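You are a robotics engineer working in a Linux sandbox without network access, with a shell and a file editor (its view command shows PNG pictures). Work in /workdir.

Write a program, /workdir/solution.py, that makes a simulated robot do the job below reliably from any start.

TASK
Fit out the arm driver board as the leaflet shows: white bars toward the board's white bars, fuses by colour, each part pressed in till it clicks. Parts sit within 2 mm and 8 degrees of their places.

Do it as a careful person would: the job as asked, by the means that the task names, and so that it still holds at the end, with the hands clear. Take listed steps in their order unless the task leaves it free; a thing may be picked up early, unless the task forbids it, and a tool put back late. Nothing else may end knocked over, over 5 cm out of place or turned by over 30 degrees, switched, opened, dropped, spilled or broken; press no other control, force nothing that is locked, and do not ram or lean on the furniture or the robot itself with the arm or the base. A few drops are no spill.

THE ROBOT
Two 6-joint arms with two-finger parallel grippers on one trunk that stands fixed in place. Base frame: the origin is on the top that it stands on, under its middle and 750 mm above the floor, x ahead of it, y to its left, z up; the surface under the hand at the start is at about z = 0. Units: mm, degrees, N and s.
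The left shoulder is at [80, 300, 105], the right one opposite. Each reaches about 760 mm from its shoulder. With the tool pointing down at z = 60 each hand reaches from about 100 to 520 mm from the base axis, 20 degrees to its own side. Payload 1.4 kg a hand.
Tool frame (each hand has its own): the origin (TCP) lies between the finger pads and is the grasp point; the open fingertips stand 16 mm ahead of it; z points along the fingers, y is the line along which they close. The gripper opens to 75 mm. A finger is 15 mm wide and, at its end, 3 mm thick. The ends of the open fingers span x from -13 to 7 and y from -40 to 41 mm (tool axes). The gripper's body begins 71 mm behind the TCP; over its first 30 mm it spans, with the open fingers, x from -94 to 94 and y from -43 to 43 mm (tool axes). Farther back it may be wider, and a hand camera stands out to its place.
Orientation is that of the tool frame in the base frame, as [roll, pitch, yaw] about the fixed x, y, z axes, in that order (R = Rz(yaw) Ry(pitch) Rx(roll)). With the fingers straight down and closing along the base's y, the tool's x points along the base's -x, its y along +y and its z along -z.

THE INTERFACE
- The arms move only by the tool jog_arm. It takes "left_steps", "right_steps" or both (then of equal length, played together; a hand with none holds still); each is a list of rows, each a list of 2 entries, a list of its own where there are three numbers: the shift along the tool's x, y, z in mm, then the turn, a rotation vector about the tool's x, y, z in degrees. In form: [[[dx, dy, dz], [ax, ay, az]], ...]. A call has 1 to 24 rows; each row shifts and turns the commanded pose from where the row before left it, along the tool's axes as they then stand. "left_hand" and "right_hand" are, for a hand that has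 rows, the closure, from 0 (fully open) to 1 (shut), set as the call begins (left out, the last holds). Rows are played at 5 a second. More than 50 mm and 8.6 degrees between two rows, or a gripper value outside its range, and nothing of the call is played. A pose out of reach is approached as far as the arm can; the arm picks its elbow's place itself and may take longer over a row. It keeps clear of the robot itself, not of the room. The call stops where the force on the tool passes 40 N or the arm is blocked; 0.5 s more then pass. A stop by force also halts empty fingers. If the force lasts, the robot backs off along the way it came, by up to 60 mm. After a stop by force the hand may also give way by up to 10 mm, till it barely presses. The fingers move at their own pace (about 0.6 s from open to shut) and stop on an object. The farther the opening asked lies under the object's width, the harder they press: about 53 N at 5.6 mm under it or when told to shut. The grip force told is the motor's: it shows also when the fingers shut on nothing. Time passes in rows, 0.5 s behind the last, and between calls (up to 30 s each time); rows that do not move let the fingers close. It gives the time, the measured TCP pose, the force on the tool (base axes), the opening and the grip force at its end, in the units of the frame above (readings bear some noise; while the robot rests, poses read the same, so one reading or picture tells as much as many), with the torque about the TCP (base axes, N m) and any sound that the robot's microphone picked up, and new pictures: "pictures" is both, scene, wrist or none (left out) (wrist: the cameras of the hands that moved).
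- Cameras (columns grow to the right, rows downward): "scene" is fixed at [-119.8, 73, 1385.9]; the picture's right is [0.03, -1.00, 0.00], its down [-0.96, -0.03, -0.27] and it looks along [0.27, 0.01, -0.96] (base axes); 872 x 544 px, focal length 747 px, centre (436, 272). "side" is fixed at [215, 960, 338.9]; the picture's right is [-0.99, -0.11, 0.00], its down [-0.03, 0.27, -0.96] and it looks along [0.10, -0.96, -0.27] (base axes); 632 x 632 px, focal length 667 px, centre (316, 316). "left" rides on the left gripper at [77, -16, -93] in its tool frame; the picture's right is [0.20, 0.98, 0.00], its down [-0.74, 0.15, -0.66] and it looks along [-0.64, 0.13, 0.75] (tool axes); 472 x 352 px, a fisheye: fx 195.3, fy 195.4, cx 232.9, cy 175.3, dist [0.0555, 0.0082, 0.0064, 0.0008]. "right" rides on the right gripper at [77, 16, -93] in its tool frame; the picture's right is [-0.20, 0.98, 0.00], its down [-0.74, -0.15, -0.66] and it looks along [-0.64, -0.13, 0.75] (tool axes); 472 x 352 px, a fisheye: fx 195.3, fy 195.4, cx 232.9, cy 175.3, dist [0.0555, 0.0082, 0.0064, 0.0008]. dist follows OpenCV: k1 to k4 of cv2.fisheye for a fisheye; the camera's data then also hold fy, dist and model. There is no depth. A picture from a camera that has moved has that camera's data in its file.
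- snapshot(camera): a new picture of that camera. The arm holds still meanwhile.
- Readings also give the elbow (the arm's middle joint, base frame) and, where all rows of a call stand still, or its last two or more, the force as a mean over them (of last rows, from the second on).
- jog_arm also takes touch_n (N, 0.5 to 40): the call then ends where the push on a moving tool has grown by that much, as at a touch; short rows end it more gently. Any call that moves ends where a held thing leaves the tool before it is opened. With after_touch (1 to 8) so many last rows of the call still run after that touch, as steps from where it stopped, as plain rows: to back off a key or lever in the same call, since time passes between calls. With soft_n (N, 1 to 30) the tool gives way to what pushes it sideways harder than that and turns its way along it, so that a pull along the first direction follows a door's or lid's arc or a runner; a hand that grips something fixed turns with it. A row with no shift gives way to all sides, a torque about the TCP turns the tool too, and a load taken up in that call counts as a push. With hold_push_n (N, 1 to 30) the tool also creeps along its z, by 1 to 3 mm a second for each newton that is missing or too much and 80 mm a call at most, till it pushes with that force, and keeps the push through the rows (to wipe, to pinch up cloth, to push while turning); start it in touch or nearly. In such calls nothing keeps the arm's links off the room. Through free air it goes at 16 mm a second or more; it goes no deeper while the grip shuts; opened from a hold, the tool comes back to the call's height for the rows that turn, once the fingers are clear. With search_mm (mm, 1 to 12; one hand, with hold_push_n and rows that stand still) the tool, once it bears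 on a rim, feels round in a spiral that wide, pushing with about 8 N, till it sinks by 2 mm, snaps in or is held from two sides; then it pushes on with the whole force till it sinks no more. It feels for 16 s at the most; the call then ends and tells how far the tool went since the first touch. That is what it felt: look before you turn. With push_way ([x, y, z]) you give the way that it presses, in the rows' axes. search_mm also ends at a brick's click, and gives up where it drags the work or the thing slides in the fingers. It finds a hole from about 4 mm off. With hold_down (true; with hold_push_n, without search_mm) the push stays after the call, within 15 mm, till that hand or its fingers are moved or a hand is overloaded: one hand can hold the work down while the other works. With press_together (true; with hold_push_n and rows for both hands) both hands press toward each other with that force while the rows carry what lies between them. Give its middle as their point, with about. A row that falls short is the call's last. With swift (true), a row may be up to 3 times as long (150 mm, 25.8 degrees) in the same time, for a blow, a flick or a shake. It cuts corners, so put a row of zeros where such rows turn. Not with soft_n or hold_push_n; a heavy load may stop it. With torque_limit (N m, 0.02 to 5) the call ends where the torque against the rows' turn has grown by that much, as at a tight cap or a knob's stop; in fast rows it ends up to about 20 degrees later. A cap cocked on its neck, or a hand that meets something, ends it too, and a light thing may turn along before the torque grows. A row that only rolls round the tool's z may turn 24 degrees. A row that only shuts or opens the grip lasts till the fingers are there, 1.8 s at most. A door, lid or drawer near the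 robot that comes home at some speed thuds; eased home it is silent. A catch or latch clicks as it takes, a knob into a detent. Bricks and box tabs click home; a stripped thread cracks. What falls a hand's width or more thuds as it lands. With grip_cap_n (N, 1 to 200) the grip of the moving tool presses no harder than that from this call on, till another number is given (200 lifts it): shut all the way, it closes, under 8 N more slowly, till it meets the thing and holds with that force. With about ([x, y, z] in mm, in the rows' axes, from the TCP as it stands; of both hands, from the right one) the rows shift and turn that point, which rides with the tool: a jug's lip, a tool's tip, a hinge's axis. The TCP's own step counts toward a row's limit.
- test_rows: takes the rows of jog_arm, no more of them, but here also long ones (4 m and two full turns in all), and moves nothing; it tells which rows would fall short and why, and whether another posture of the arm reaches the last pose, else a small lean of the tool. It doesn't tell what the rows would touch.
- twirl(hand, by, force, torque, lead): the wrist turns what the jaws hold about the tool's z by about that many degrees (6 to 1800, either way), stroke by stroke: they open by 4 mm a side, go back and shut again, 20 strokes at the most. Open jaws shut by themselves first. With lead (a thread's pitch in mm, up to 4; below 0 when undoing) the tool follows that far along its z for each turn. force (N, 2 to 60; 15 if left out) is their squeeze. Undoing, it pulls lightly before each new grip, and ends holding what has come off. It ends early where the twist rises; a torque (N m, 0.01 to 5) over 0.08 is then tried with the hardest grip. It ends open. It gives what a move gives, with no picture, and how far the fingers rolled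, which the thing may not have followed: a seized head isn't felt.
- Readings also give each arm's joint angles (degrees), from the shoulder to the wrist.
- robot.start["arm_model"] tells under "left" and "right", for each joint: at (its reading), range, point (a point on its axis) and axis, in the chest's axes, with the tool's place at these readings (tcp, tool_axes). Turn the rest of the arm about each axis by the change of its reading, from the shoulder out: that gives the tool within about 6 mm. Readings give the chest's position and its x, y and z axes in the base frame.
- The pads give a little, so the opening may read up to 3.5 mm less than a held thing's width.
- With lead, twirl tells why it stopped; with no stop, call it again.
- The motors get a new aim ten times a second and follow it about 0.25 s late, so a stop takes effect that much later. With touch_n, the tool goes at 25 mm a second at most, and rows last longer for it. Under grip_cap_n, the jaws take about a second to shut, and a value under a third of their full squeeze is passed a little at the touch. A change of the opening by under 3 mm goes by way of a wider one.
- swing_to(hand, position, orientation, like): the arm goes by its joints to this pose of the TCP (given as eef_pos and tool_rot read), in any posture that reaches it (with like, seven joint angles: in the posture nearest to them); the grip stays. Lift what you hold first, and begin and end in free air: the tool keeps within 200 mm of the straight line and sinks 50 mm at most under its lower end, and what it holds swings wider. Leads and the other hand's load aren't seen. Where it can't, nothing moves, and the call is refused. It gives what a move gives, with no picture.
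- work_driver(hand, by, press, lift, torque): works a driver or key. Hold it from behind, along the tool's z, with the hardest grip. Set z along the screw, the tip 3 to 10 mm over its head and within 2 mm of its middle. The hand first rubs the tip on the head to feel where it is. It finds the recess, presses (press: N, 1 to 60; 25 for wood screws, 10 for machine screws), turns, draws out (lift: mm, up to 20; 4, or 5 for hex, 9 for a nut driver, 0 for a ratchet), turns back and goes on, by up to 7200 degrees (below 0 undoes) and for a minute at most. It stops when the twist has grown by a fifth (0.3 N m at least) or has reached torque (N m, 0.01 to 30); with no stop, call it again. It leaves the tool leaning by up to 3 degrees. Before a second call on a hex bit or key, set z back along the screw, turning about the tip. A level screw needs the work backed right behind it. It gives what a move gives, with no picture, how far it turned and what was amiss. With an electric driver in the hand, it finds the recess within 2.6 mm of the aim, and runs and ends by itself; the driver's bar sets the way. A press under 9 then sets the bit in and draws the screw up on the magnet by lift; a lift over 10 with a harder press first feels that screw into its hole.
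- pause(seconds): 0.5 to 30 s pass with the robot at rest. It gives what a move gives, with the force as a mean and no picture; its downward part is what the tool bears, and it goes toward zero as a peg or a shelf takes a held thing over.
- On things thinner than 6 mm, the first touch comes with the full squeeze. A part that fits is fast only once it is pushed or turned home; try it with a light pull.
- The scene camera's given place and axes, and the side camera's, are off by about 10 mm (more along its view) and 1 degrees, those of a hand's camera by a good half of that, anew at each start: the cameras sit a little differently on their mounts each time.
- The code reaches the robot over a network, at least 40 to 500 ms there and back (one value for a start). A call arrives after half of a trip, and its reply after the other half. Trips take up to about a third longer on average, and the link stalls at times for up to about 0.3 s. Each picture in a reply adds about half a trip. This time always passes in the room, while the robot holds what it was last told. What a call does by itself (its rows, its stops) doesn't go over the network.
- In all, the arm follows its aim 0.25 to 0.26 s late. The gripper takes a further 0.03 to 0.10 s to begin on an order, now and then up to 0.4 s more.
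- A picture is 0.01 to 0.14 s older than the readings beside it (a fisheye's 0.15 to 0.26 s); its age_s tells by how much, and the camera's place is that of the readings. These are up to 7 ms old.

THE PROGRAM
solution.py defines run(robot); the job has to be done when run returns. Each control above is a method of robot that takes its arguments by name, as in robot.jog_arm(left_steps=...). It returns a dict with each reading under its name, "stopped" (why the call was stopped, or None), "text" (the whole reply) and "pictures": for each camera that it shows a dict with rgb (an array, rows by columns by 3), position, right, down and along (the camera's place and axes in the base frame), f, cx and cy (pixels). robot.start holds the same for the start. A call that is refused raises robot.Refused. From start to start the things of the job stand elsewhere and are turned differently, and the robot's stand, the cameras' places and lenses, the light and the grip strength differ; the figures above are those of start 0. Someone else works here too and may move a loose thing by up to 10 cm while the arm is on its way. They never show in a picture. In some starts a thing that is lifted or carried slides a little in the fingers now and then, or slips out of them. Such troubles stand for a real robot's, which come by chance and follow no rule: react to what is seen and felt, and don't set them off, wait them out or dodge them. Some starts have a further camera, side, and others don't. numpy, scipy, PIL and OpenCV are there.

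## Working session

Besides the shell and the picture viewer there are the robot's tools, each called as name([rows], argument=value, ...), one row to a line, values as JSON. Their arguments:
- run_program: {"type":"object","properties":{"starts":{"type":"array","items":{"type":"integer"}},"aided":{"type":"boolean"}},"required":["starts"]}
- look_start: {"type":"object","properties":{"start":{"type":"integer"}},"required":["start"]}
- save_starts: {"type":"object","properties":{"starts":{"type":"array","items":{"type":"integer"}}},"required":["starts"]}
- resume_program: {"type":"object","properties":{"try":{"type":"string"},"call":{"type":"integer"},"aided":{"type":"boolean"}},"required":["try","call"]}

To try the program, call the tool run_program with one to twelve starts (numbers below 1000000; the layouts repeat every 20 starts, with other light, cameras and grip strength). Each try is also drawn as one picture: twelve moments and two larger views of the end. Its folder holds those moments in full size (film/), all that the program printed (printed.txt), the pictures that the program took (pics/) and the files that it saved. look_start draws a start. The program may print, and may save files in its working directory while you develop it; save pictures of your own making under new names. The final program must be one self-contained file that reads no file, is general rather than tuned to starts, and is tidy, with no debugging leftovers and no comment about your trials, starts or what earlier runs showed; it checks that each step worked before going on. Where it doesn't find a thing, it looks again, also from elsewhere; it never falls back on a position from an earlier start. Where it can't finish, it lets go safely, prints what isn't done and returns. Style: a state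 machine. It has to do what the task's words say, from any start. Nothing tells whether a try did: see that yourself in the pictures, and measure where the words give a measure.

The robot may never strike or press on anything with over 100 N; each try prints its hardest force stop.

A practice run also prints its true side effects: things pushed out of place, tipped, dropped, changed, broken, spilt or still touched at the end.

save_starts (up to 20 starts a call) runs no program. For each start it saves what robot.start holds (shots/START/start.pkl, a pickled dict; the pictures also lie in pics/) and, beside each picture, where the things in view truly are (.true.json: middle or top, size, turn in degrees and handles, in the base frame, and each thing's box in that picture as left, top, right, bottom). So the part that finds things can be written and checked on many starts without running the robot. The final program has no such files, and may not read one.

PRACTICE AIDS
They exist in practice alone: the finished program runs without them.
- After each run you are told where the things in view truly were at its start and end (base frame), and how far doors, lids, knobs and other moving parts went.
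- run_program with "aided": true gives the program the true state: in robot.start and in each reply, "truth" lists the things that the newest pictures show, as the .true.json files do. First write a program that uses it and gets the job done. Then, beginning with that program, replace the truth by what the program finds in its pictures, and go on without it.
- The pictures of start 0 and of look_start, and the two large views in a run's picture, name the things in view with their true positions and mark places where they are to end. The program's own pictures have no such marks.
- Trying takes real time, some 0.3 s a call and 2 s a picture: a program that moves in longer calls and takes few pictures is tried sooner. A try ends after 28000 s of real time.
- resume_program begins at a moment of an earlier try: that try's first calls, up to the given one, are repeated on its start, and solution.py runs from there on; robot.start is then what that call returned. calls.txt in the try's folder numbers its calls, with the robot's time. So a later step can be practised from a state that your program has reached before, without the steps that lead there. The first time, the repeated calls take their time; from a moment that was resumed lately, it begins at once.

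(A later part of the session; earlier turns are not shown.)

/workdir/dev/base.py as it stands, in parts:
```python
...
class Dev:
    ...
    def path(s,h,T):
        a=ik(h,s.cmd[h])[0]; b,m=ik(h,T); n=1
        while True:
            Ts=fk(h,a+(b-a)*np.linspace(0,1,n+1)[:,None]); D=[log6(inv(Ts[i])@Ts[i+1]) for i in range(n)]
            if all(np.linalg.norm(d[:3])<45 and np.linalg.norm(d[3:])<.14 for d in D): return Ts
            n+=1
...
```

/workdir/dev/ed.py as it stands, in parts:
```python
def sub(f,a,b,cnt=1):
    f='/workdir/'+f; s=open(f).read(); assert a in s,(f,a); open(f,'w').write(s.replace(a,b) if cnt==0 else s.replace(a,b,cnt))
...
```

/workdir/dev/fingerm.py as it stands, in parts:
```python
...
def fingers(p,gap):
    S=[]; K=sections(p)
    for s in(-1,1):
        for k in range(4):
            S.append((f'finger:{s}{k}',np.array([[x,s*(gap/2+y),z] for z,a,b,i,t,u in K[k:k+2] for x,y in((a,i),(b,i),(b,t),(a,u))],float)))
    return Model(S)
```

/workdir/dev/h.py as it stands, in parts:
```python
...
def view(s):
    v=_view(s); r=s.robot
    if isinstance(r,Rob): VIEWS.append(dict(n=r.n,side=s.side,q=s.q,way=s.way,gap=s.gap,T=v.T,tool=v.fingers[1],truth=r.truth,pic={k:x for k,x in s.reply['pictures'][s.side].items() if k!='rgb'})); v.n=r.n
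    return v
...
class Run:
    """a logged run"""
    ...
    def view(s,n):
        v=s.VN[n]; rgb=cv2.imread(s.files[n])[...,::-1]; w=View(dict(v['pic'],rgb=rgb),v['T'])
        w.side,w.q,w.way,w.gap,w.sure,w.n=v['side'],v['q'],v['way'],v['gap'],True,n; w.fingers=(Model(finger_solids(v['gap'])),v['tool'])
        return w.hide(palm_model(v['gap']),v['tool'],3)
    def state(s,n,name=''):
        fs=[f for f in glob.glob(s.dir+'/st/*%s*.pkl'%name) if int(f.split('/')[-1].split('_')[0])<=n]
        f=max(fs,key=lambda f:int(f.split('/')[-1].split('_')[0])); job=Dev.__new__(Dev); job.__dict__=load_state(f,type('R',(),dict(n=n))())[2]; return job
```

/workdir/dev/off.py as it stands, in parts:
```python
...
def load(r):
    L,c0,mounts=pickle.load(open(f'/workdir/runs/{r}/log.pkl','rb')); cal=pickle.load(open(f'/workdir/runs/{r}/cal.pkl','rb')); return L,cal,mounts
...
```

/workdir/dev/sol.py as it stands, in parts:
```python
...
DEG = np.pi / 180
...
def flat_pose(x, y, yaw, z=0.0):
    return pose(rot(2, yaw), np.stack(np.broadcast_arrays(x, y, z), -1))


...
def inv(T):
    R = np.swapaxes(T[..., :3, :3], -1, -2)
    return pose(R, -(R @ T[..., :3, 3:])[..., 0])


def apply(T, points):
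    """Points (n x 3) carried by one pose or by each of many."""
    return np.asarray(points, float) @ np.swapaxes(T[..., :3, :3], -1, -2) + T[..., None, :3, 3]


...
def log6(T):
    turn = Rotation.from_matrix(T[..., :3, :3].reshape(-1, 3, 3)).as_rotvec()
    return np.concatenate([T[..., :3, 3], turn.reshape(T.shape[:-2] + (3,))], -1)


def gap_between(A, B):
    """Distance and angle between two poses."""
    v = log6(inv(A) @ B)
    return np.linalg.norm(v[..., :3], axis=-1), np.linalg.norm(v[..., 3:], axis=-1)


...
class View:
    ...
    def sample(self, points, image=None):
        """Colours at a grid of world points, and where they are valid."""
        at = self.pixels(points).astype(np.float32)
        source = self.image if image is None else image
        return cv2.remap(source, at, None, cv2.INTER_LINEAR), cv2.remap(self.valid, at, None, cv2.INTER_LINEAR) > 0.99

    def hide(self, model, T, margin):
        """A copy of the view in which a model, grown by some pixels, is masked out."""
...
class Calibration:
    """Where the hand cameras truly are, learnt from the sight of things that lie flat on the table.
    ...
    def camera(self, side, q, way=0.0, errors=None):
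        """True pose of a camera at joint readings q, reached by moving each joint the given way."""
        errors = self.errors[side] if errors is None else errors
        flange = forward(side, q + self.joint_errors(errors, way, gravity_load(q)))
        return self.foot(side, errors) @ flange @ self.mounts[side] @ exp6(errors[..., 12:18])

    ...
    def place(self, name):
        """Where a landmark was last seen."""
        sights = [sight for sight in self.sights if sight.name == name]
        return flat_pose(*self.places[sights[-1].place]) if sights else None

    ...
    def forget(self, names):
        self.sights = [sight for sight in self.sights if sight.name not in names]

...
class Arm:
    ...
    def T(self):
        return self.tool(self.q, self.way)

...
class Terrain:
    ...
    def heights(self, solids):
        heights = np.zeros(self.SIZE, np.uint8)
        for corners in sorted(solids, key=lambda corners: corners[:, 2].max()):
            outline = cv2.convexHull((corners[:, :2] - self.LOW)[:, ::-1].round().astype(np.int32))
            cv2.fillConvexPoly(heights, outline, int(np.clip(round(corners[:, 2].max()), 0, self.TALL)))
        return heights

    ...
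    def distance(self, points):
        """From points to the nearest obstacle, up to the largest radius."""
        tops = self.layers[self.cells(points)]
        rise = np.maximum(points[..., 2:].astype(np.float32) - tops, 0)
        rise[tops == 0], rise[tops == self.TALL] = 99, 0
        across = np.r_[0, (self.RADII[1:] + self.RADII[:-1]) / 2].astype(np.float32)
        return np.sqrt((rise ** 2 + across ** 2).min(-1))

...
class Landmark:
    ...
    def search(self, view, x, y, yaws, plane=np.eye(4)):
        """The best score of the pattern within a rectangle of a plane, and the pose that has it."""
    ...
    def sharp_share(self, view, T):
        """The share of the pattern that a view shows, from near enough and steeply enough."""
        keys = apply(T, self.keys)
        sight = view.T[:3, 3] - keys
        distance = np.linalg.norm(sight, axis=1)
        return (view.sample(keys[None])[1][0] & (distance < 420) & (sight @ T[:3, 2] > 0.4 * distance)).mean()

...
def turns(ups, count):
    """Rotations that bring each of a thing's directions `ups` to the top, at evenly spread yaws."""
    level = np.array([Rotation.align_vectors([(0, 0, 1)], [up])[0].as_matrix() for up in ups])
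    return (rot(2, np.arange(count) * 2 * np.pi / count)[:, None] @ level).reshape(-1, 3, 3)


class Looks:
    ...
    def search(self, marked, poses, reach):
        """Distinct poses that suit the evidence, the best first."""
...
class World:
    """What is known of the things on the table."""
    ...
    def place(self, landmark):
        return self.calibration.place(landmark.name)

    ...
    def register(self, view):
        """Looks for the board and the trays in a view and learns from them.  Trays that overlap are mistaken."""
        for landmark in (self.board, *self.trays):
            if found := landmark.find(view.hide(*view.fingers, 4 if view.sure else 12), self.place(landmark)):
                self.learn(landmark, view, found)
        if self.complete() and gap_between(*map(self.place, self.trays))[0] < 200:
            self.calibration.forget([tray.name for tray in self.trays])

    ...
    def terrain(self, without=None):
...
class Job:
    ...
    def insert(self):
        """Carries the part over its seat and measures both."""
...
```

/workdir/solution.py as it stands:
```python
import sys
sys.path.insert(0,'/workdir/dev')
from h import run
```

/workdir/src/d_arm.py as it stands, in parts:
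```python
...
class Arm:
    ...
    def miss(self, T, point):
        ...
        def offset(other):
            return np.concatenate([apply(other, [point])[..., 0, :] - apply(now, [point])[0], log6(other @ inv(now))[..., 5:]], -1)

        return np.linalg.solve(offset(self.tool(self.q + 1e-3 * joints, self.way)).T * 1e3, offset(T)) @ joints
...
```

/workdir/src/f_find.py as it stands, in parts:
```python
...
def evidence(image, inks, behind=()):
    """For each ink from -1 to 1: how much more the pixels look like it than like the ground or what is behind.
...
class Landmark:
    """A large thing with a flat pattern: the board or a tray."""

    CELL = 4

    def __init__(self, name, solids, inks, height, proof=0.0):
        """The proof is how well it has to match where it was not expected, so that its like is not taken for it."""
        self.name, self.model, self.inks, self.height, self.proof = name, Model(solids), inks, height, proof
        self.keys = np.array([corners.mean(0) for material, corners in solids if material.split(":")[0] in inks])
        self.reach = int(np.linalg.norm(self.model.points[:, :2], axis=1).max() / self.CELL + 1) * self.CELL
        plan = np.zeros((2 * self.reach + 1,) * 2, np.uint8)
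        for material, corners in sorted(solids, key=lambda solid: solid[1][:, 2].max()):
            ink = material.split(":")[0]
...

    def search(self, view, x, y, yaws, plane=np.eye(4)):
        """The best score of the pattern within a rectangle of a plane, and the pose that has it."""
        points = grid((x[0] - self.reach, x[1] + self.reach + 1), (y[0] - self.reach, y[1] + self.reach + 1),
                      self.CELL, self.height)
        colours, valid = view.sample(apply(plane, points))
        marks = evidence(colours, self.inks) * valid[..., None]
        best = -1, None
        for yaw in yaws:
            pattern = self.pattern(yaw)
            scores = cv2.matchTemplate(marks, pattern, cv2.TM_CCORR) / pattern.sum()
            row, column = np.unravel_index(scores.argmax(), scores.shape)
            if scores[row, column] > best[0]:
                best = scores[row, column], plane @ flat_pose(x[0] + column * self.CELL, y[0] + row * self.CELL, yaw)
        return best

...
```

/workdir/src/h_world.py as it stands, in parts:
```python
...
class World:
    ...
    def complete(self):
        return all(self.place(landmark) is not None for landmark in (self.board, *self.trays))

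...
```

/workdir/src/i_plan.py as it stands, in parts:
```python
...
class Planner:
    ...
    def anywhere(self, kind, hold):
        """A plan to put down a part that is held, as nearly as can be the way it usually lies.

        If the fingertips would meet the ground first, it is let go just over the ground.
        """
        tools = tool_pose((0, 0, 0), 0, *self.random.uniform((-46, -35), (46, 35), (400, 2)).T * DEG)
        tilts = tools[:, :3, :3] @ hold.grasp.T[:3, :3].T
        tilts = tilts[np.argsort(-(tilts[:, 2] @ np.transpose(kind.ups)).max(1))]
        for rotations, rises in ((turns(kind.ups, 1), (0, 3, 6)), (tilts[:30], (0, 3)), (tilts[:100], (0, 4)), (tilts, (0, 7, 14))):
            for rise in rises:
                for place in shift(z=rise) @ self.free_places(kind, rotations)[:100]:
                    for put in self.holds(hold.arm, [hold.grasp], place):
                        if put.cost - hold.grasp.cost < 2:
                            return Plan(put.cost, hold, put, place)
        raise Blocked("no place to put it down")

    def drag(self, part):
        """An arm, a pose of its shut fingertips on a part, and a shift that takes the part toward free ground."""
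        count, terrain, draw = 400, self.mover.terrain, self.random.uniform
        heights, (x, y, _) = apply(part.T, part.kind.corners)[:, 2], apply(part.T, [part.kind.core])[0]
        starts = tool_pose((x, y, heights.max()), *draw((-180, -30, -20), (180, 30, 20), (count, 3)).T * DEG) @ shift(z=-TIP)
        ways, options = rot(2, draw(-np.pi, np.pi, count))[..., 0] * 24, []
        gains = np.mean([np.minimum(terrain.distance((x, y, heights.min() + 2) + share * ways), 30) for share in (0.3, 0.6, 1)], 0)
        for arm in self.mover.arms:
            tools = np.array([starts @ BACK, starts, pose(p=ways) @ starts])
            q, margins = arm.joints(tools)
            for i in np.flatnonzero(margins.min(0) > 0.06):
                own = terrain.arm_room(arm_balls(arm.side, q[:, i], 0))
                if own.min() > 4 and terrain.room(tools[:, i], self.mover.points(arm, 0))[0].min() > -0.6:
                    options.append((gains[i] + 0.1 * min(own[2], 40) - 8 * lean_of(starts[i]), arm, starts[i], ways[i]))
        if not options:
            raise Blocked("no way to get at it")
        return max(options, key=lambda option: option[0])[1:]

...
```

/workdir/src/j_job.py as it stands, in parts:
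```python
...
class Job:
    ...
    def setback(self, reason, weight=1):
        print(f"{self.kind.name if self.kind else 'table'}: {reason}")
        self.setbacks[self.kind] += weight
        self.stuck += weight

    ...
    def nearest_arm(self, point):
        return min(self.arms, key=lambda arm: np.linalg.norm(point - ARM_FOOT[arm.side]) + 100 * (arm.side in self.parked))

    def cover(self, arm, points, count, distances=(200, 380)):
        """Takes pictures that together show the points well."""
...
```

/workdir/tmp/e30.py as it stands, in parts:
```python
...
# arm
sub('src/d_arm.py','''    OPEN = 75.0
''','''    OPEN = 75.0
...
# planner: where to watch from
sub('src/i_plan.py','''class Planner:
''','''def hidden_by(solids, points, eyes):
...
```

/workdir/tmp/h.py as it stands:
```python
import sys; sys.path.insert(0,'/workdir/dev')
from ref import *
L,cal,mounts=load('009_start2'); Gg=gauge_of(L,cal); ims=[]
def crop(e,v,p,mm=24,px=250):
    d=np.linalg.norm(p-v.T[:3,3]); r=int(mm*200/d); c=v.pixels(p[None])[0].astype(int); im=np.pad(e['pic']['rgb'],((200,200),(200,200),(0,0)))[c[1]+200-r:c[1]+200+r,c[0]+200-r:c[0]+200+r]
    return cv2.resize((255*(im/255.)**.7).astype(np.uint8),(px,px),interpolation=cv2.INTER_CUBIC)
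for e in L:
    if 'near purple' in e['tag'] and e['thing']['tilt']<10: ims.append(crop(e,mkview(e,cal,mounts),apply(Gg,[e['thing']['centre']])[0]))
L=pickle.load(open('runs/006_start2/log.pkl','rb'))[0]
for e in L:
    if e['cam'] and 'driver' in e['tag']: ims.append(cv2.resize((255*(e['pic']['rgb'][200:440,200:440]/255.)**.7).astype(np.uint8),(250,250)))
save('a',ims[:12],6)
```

```bash
cd /workdir; export OMP_NUM_THREADS=1 OPENBLAS_NUM_THREADS=1; cat tmp/t1.py | head -30; python3 - <<'E'
import sys; sys.path.insert(0,'dev')
from ed import *
sub('src/d_arm.py','''            return np.concatenate([apply(other, [point])[..., 0, :] - apply(now, [point])[0], log6(other @ inv(now))[..., 5:]], -1)
''','''            step = apply(other, [point])[..., 0, :] - apply(now, [point])[0]
            return np.concatenate([step, log6(other @ inv(now))[..., 5:]], -1)
''')
sub('src/i_plan.py','''        for rotations, rises in ((turns(kind.ups, 1), (0, 3, 6)), (tilts[:30], (0, 3)), (tilts[:100], (0, 4)), (tilts, (0, 7, 14))):
''','''        choices = (turns(kind.ups, 1), (0, 3, 6)), (tilts[:30], (0, 3)), (tilts[:100], (0, 4)), (tilts, (0, 7, 14))
        for rotations, rises in choices:
''')
sub('src/i_plan.py','''        gains = np.mean([np.minimum(terrain.distance((x, y, heights.min() + 2) + share * ways), 30) for share in (0.3, 0.6, 1)], 0)
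''','''        foot = x, y, heights.min() + 2
        gains = np.mean([np.minimum(terrain.distance(foot + share * ways), 30) for share in (0.3, 0.6, 1)], 0)
''')
E
./build.sh; python3 fin.py
```

```text
import sys; sys.path.insert(0,'dev')
from h import *
import json
out=[]
for name in sys.argv[2:]:
    r=Run(name); w=World(None)
    tr={}
    for v in r.V[:30]:
        for t in v['truth']:
            if 'tray' in t['name'] and 'yaw' in t: tr.setdefault('mod' if 'modules' in t['name'] else 'fus',(t['centre'][:2],t['yaw']))
    for n in sorted(r.VN)[:15]:
        if n not in r.files: continue
        v=r.view(n); v=v.hide(*v.fingers,12)
        for l in w.trays:
            score,T=l.search(v,(120,520),(-650,550),np.arange(0,360,6)*DEG)
            f=l.match(v,T) if score>0.15 else None
            if f and l.name[:3] in tr:
                c,yaw=tr[l.name[:3]]; ok=np.linalg.norm(f.T[:2,3]-c)<35 and abs((yaw_of(f.T)/DEG-yaw+180)%360-180)<10
                out.append((name,n,l.name[:3],ok,score,f.agreement,f.share,f.support,f.merit,l.sharp_share(v,f.T),f.T[:3,3]))
pickle.dump(out,open(sys.argv[1],'wb'))
undefined set()
unused {'__init__', '_'}
no such attribute set()
2800 lines; long []
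```

```bash
cd /workdir; export OMP_NUM_THREADS=1 OPENBLAS_NUM_THREADS=1; cat > tmp/t2.py <<'E'
import sys; sys.path.insert(0,'dev')
from h import *
for name in sys.argv[1:]:
    r=Run(name); tr={}
    for v in r.V[:30]:
        for t in v['truth']:
            if 'yaw' in t and ('tray' in t['name'] or 'board' in t['name']): tr.setdefault('mod' if 'modules' in t['name'] else 'fus' if 'tray' in t['name'] else 'boa',(t['centre'][:2],t['yaw']))
    old=r.state(999,'choose').calibration
    c=Calibration(old.mounts); w=World(c)
    for n in [n for n in sorted(r.VN) if n in r.files][:14]:
        v=r.view(n); v.sure=False; T=c.camera(v.side,v.q,v.way); v.fingers=(v.fingers[0],T@inv(c.mounts[v.side])); v.T=T
        w.register(v)
    print(name,[(l.name[:3],sum(s.name==l.name for s in c.sights),None if w.place(l) is None else (w.place(l)[:2,3]-tr[l.name[:3]][0]).round().tolist()) for l in (w.board,*w.trays)],flush=True)
E
(python3 tmp/t2.py 024_start41 024_start43 024_start45 024_start48 024_start50 023_start22 023_start24 023_start26 > tmp/ta.txt 2>&1 &) ; python3 tmp/t2.py 024_start51 024_start54 024_start56 024_start58 024_start59 023_start27 023_start29 023_start32 2>&1 | tail; sleep 15; cat tmp/ta.txt | tail
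```

```text
024_start51 [('boa', 3, [-3.0, 3.0]), ('mod', 4, [-6.0, 7.0]), ('fus', 2, [-1.0, 5.0])]
024_start54 [('boa', 4, [2.0, 3.0]), ('mod', 3, [-0.0, 11.0]), ('fus', 5, [0.0, 0.0])]
024_start56 [('boa', 4, [-1.0, 3.0]), ('mod', 5, [-1.0, 6.0]), ('fus', 3, [-1.0, 2.0])]
024_start58 [('boa', 4, [1.0, 3.0]), ('mod', 3, [-0.0, 7.0]), ('fus', 3, [0.0, 1.0])]
024_start59 [('boa', 4, [1.0, 0.0]), ('mod', 3, [-2.0, 6.0]), ('fus', 4, [-1.0, -2.0])]
023_start27 [('boa', 4, [3.0, -1.0]), ('mod', 2, [4.0, -1.0]), ('fus', 1, [2.0, -2.0])]
023_start29 [('boa', 3, [-4.0, 3.0]), ('mod', 5, [-2.0, 4.0]), ('fus', 3, [-4.0, -1.0])]
023_start32 [('boa', 3, [8.0, -3.0]), ('mod', 5, [8.0, 1.0]), ('fus', 4, [5.0, -6.0])]
024_start41 [('boa', 3, [-3.0, -7.0]), ('mod', 4, [3.0, -7.0]), ('fus', 4, [-11.0, 10.0])]
024_start43 [('boa', 4, [-12.0, -6.0]), ('mod', 4, [-6.0, -4.0]), ('fus', 1, [-13.0, -6.0])]
024_start45 [('boa', 4, [-3.0, 4.0]), ('mod', 4, [-2.0, 6.0]), ('fus', 3, [-7.0, 2.0])]
024_start48 [('boa', 3, [-16.0, 5.0]), ('mod', 3, [-8.0, 2.0]), ('fus', 4, [-14.0, 3.0])]
024_start50 [('boa', 6, [-9.0, -1.0]), ('mod', 4, [-9.0, 2.0]), ('fus', 2, [-10.0, -2.0])]
023_start22 [('boa', 5, [-1.0, 2.0]), ('mod', 3, [-4.0, 6.0]), ('fus', 4, [2.0, 1.0])]
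023_start24 [('boa', 4, [-3.0, 2.0]), ('mod', 3, [2.0, -1.0]), ('fus', 0, None)]
023_start26 [('boa', 4, [1.0, -4.0]), ('mod', 3, [5.0, -1.0]), ('fus', 6, [-2.0, -6.0])]
```

```bash
cd /workdir; export OMP_NUM_THREADS=1 OPENBLAS_NUM_THREADS=1; python3 tmp/t1.py tmp/t1.pkl 023_start24 023_start27 024_start43 024_start41 023_start33 023_start35 023_start37; python3 - <<'E'
import pickle,numpy as np
np.set_printoptions(precision=0,suppress=True)
for o in pickle.load(open('/workdir/tmp/t1.pkl','rb')):
    if o[2]=='fus' or not o[3]: print(o[0],o[1],o[2],o[3],'score %.2f ag %.2f sh %.2f sum %.2f sup %.2f merit %.0f sharp %.2f'%(o[4],o[5],o[6],o[5]+o[6],o[7],o[8],o[9]),o[10])
E
```

```text
023_start27 5 fus False score 0.49 ag 0.45 sh 0.08 sum 0.53 sup 0.41 merit 636 sharp 0.85 [337.  69.  -3.]
023_start27 14 fus True score 0.62 ag 0.81 sh 0.48 sum 1.29 sup 0.72 merit 6584 sharp 1.00 [ 312. -524.    0.]
024_start43 13 fus True score 0.39 ag 0.56 sh 0.07 sum 0.63 sup 0.61 merit 1171 sharp 0.85 [ 375. -336.    6.]
024_start43 15 mod False score 0.26 ag 0.39 sh 0.32 sum 0.70 sup 0.26 merit 286 sharp 0.67 [ 284. -284.  -12.]
024_start43 19 fus True score 0.68 ag 0.75 sh 0.60 sum 1.35 sup 0.78 merit 6274 sharp 0.92 [ 351. -332.    3.]
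024_start41 13 fus True score 0.50 ag 0.67 sh 0.41 sum 1.08 sup 0.65 merit 4824 sharp 0.92 [ 344. -186.   -9.]
024_start41 14 fus True score 0.51 ag 0.68 sh 0.40 sum 1.08 sup 0.67 merit 4808 sharp 1.00 [ 344. -184.   -9.]
024_start41 16 fus True score 0.34 ag 0.75 sh 0.45 sum 1.20 sup 0.72 merit 4580 sharp 0.62 [ 361. -167.    5.]
024_start41 17 fus True score 0.41 ag 0.71 sh 0.33 sum 1.04 sup 0.69 merit 2891 sharp 0.62 [ 360. -180.   -4.]
023_start33 12 fus True score 0.62 ag 0.77 sh 0.54 sum 1.31 sup 0.73 merit 4136 sharp 1.00 [ 361. -371.    0.]
023_start33 13 fus True score 0.52 ag 0.81 sh 0.52 sum 1.32 sup 0.73 merit 3474 sharp 0.85 [ 358. -370.    2.]
023_start33 17 fus True score 0.66 ag 0.76 sh 0.63 sum 1.39 sup 0.76 merit 6570 sharp 1.00 [ 342. -383.   -4.]
023_start35 4 fus False score 0.40 ag 0.40 sh 0.11 sum 0.50 sup 0.44 merit 815 sharp 0.77 [333. 264.  27.]
023_start35 12 fus True score 0.36 ag 0.69 sh 0.44 sum 1.13 sup 0.71 merit 4791 sharp 1.00 [ 346. -286.  -15.]
023_start35 13 fus True score 0.61 ag 0.68 sh 0.40 sum 1.08 sup 0.70 merit 4170 sharp 1.00 [ 348. -270.    2.]
023_start35 15 fus True score 0.27 ag 0.67 sh 0.50 sum 1.17 sup 0.69 merit 3093 sharp 0.77 [ 358. -269.    3.]
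023_start37 12 fus True score 0.27 ag 0.78 sh 0.54 sum 1.31 sup 0.72 merit 3567 sharp 0.69 [ 335. -393.  -15.]
023_start37 13 fus True score 0.33 ag 0.82 sh 0.53 sum 1.36 sup 0.68 merit 2895 sharp 0.85 [ 335. -389.    2.]
023_start37 15 fus True score 0.23 ag 0.78 sh 0.55 sum 1.32 sup 0.70 merit 2599 sharp 0.77 [ 347. -394.    1.]
023_start37 19 fus True score 0.50 ag 0.76 sh 0.58 sum 1.34 sup 0.73 merit 4380 sharp 0.92 [ 339. -389.    1.]
```

```bash
cd /workdir; export OMP_NUM_THREADS=1 OPENBLAS_NUM_THREADS=1; head -20 runs/023_start24/dev.txt | cut -c1-160; cat > tmp/t3.py <<'E'
import sys; sys.path.insert(0,'dev')
from h import *
r=Run(sys.argv[1]); tr={}
for v in r.V[:40]:
    for t in v['truth']:
        if 'yaw' in t and ('tray' in t['name'] or 'board' in t['name']): tr.setdefault('mod' if 'modules' in t['name'] else 'fus' if 'tray' in t['name'] else 'boa',(t['centre'][:2],t['yaw']))
print(tr)
w=World(None); l=w.trays[1]; ims=[]
for n in [n for n in sorted(r.VN) if n in r.files][7:21]:
    v=r.view(n); v=v.hide(*v.fingers,12); T=flat_pose(*tr['fus'][0],tr['fus'][1]*DEG)
    score,F=l.search(v,(120,520),(-650,550),np.arange(0,360,6)*DEG)
    print(n,v.side,'%.2f'%l.sharp_share(v,T),'%.2f'%score,F[:2,3]); ims.append(cv2.resize(cv2.imread(r.files[n]),None,fx=.7,fy=.7))
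cv2.imwrite('tmp/s.png',np.vstack([np.hstack(ims[i:i+4]) for i in (0,4)]))
E
python3 tmp/t3.py 023_start24
```

```text
[0 0s cpu 1 real 0,115M] survey 
   ** 18 the board or a tray was not found
[18 63s cpu 14 real 112,194M] survey 
     processor [167.5   56.09   9.01] 638
     blue fuse [ 157.37 -478.17    2.9 ] 460
     yellow fuse [ 180.25 -313.86    1.7 ] 340
     plug [ 281.73 -565.6    16.37] 334
     red fuse [ 227.58 -426.06    6.3 ] 334
     driver [293.27  48.81  17.83] 331
     driver [327.7  142.61  17.56] 313
     plug [ 469.24 -392.38   14.91] 296
     driver [237.57 -45.32  19.92] 292
     driver [353.56  51.44  18.81] 270
     display [473.9  175.23   9.07] 253
     relay [ 424.71 -591.72   20.79] 170
     relay [ 430.04 -133.88   15.73] 140
[47 179s cpu 58 real 377,282M] choose 
[47 179s cpu 58 real 377,282M] locate display
   measure display [473.2  174.58  10.92] sup 0.73 merit 2165 col 0.30 tilt 1 rivals 0
[49 215s cpu 60 real 422,282M] decide display
{'boa': ([320.0, -200.0], -90.0), 'fus': ([360.0, -475.0], -90.0), 'mod': ([360.0, 75.0], -90.0)}
12 right 0.38 0.33 [ 360. -474.]
13 right 0.38 0.38 [248.  86.]
14 right 0.54 0.29 [ 352. -474.]
15 right 0.00 0.33 [348.  94.]
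16 right 0.00 0.39 [276.  86.]
17 right 0.62 0.49 [ 356. -474.]
18 right 0.38 0.47 [344.  90.]
20 left 0.00 0.55 [348.  70.]
21 left 0.00 0.55 [352.  74.]
22 left 0.00 0.60 [372.  22.]
23 left 0.00 0.63 [372.  22.]
24 left 0.00 0.02 [404. 154.]
25 left 0.00 0.00 [500. 546.]
26 left 0.00 0.32 [376.  30.]
```

```bash
cd /workdir; export OMP_NUM_THREADS=1 OPENBLAS_NUM_THREADS=1; grep -n "area = (120, 520)" -B4 -A12 src/f_find.py; grep -n "def survey(self)" -A30 src/j_job.py; grep -n "def register" -A12 src/h_world.py
```

```text
91-
92-    def find(self, view, T):
93-        """Looks for the landmark at T and then around there, or anywhere if T is None."""
94-        if T is None:
95:            area = (120, 520), (-650, 550)
96-        elif self.sharp_share(view, T) < 0.55:
97-            return None
98-        elif match := self.match(view, T):
99-            return match
100-        else:
101-            area = T[:2, 3:] + (-140, 140)
102-        score, found = self.search(view, *area, np.arange(0, 360, 6) * DEG)
103-        match = self.match(view, found) if score > 0.15 else None
104-        return match if match and match.agreement + match.share > self.proof else None
105-
106-
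107-def find_leaflet(views):
239:    def survey(self):
240-        """Finds the board, the trays, the leaflet and the parts, and calibrates the arms by them."""
241-        world, views, self.stuck = self.world, [], 0
242-        self.survey_terrain()
243-        for arm, out in zip(self.arms, (1, -1)):
244-            if arm.gap < arm.OPEN - 2:
245-                self.park(arm)
246-                arm.stay(3, gap=arm.OPEN)
247-            points = grid((90, 600), (-40, 640), 35, 10).reshape(-1, 3) * (1, out, 1)
248-            views += self.cover(arm, points[np.linalg.norm(points - ARM_FOOT[arm.side], axis=1) > 70], 7)
249-            if not arm.measured:
250-                arm.find_fingers(views[-7:])
251-                arm.note_lens()
252-        if not world.complete():
253-            self.setback("the board or a tray was not found", 8)
254-            return self.finish if self.given_up(self.kind) else self.survey
255-        world.refresh(views)
256-        leaflet = find_leaflet([view.hide(*view.fingers, 8) for view in views])
257-        world.leaflet = world.leaflet if leaflet is None else leaflet
258-        self.survey_terrain()
259-        for arm in self.arms[::-1]:
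260-            self.study_board(arm, views, 3)
261-        world.refresh(views)
262-        world.spot_parts([view.hide(*view.fingers, 8) for view in views], (70, 620), np.add(world.sides(), (-80, 80)))
263-        return self.choose
264-
265-    def choose(self):
266-        """Takes a part of the first step of the leaflet that is not done."""
267-        if self.doubtful:
268-            return self.inspect
269-        kinds = [seat.kind for seat in self.world.seats if not seat.taken and not self.given_up(seat.kind)]
85:    def register(self, view):
86-        """Looks for the board and the trays in a view and learns from them.  Trays that overlap are mistaken."""
87-        for landmark in (self.board, *self.trays):
88-            if found := landmark.find(view.hide(*view.fingers, 4 if view.sure else 12), self.place(landmark)):
89-                self.learn(landmark, view, found)
90-        if self.complete() and gap_between(*map(self.place, self.trays))[0] < 200:
91-            self.calibration.forget([tray.name for tray in self.trays])
92-
93-    def carry(self, before, after):
94-        """The parts in a tray go along with it."""
95-        for part in self.parts:
96-            if (abs(apply(inv(before), [part.middle])[0, :2]) < TRAY_BOTTOM[1][-1, :2]).all():
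97-                part.T = after @ inv(before) @ part.T
```

```bash
cd /workdir; export OMP_NUM_THREADS=1 OPENBLAS_NUM_THREADS=1; python3 - <<'E'
import sys; sys.path.insert(0,'dev')
from ed import *
sub('src/f_find.py','''    CELL = 4
''','''    CELL, TABLE, YAWS = 4, ((120, 520), (-650, 550)), np.arange(0, 360, 6) * DEG
''')
sub('src/f_find.py','''            area = (120, 520), (-650, 550)
''','''            area = self.TABLE
''')
sub('src/f_find.py','''self.search(view, *area, np.arange(0, 360, 6) * DEG)''','''self.search(view, *area)''')
sub('src/f_find.py','''    def search(self, view, x, y, yaws, plane=np.eye(4)):
        """The best score of the pattern within a rectangle of a plane, and the pose that has it."""''','''    def search(self, view, x, y):
        """The best score of the pattern within a rectangle of the table, and the pose that has it."""''')
sub('src/f_find.py','''        colours, valid = view.sample(apply(plane, points))
        marks = evidence(colours, self.inks)''','''        colours, valid = view.sample(points)
        marks = evidence(colours, self.inks)''')
sub('src/f_find.py','''        for yaw in yaws:
            pattern''','''        for yaw in self.YAWS:
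            pattern''')
sub('src/f_find.py','''plane @ flat_pose(x[0] + column''','''flat_pose(x[0] + column''')
sub('src/h_world.py','''    def carry(self, before, after):
        """The parts in a tray''','''    def guess(self, landmark, views):
        """The likeliest pose of a landmark that no view has shown well enough, clear of the known ones; or None."""
        known = [T for T in map(self.place, (self.board, *self.trays)) if T is not None]
        found = [landmark.search(view.hide(*view.fingers, 8), *landmark.TABLE) for view in views]
        found = [(score, T) for score, T in found if all(gap_between(T, other)[0] > 170 for other in known)]
        return max(found, key=lambda each: each[0], default=(0, None))[1]

    def carry(self, before, after):
        """The parts in a tray''')
sub('src/j_job.py','''        if not world.complete():
            self.setback("the board or a tray was not found", 8)''','''        for landmark in (world.board, *world.trays):
            if world.place(landmark) is None and (T := world.guess(landmark, views)) is not None:
                views += self.cover(self.nearest_arm(T[:3, 3]), apply(T, landmark.keys), 2)
        if not world.complete():
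            self.setback("the board or a tray was not found", 8)''')
E
grep -n "\.search(" src/*.py; ./build.sh; python3 fin.py; cat > tmp/t2.py <<'E'
import sys; sys.path.insert(0,'dev')
from h import *
for name in sys.argv[1:]:
    r=Run(name); tr={}
    for v in r.V[:30]:
        for t in v['truth']:
            if 'yaw' in t and ('tray' in t['name'] or 'board' in t['name']): tr.setdefault('mod' if 'modules' in t['name'] else 'fus' if 'tray' in t['name'] else 'boa',(t['centre'][:2],t['yaw']))
    old=r.state(999,'choose').calibration
    c=Calibration(old.mounts); w=World(c); vs=[]
    for n in [n for n in sorted(r.VN) if n in r.files][:14]:
        v=r.view(n); v.sure=False; T=c.camera(v.side,v.q,v.way); v.fingers=(v.fingers[0],T@inv(c.mounts[v.side])); v.T=T
        w.register(v); vs.append(v)
    print(name,[(l.name[:3],sum(s.name==l.name for s in c.sights),None if w.place(l) is None else (w.place(l)[:2,3]-tr[l.name[:3]][0]).round().tolist()) for l in (w.board,*w.trays)],flush=True)
    for l in (w.board,*w.trays):
        keep=c.sights; c.forget([l.name]); t=time.time(); T=w.guess(l,vs); c.sights=keep
        print('  guess',l.name,T[:2,3]-tr[l.name[:3]][0],'%.1fs'%(time.time()-t))
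E
python3 tmp/t2.py 023_start24 023_start27 024_start43
```

```text
src/f_find.py:102:        score, found = self.search(view, *area)
src/g_parts.py:74:                for T in self.looks.search(marked, self.looks.lying(R, spot), reach)[:count]]
src/h_world.py:96:        found = [landmark.search(view.hide(*view.fingers, 8), *landmark.TABLE) for view in views]
undefined set()
unused {'__init__', '_'}
no such attribute set()
2810 lines; long []
023_start24 [('boa', 4, [-3.0, 2.0]), ('mod', 3, [2.0, -1.0]), ('fus', 0, None)]
  guess board [-4.  2.] 18.6s
  guess modules tray [ 8. -1.] 1.1s
  guess fuse tray [-4.  1.] 1.1s
023_start27 [('boa', 4, [3.0, -1.0]), ('mod', 2, [4.0, -1.0]), ('fus', 1, [2.0, -2.0])]
  guess board [4. 4.] 16.7s
  guess modules tray [3. 2.] 1.0s
  guess fuse tray [-2.  3.] 1.0s
024_start43 [('boa', 4, [-12.0, -6.0]), ('mod', 4, [-6.0, -4.0]), ('fus', 1, [-13.0, -6.0])]
  guess board [-2.  5.] 16.0s
  guess modules tray [-2.  5.] 1.1s
  guess fuse tray [-13.  -3.] 1.1s
```

```bash
cd /workdir; python3 fin.py w; cp solution.py dev/final_025.py; rm -rf dev/src_025; cp -r src dev/src_025
```

```text
undefined set()
unused {'_', '__init__'}
no such attribute set()
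2810 lines; long []
```

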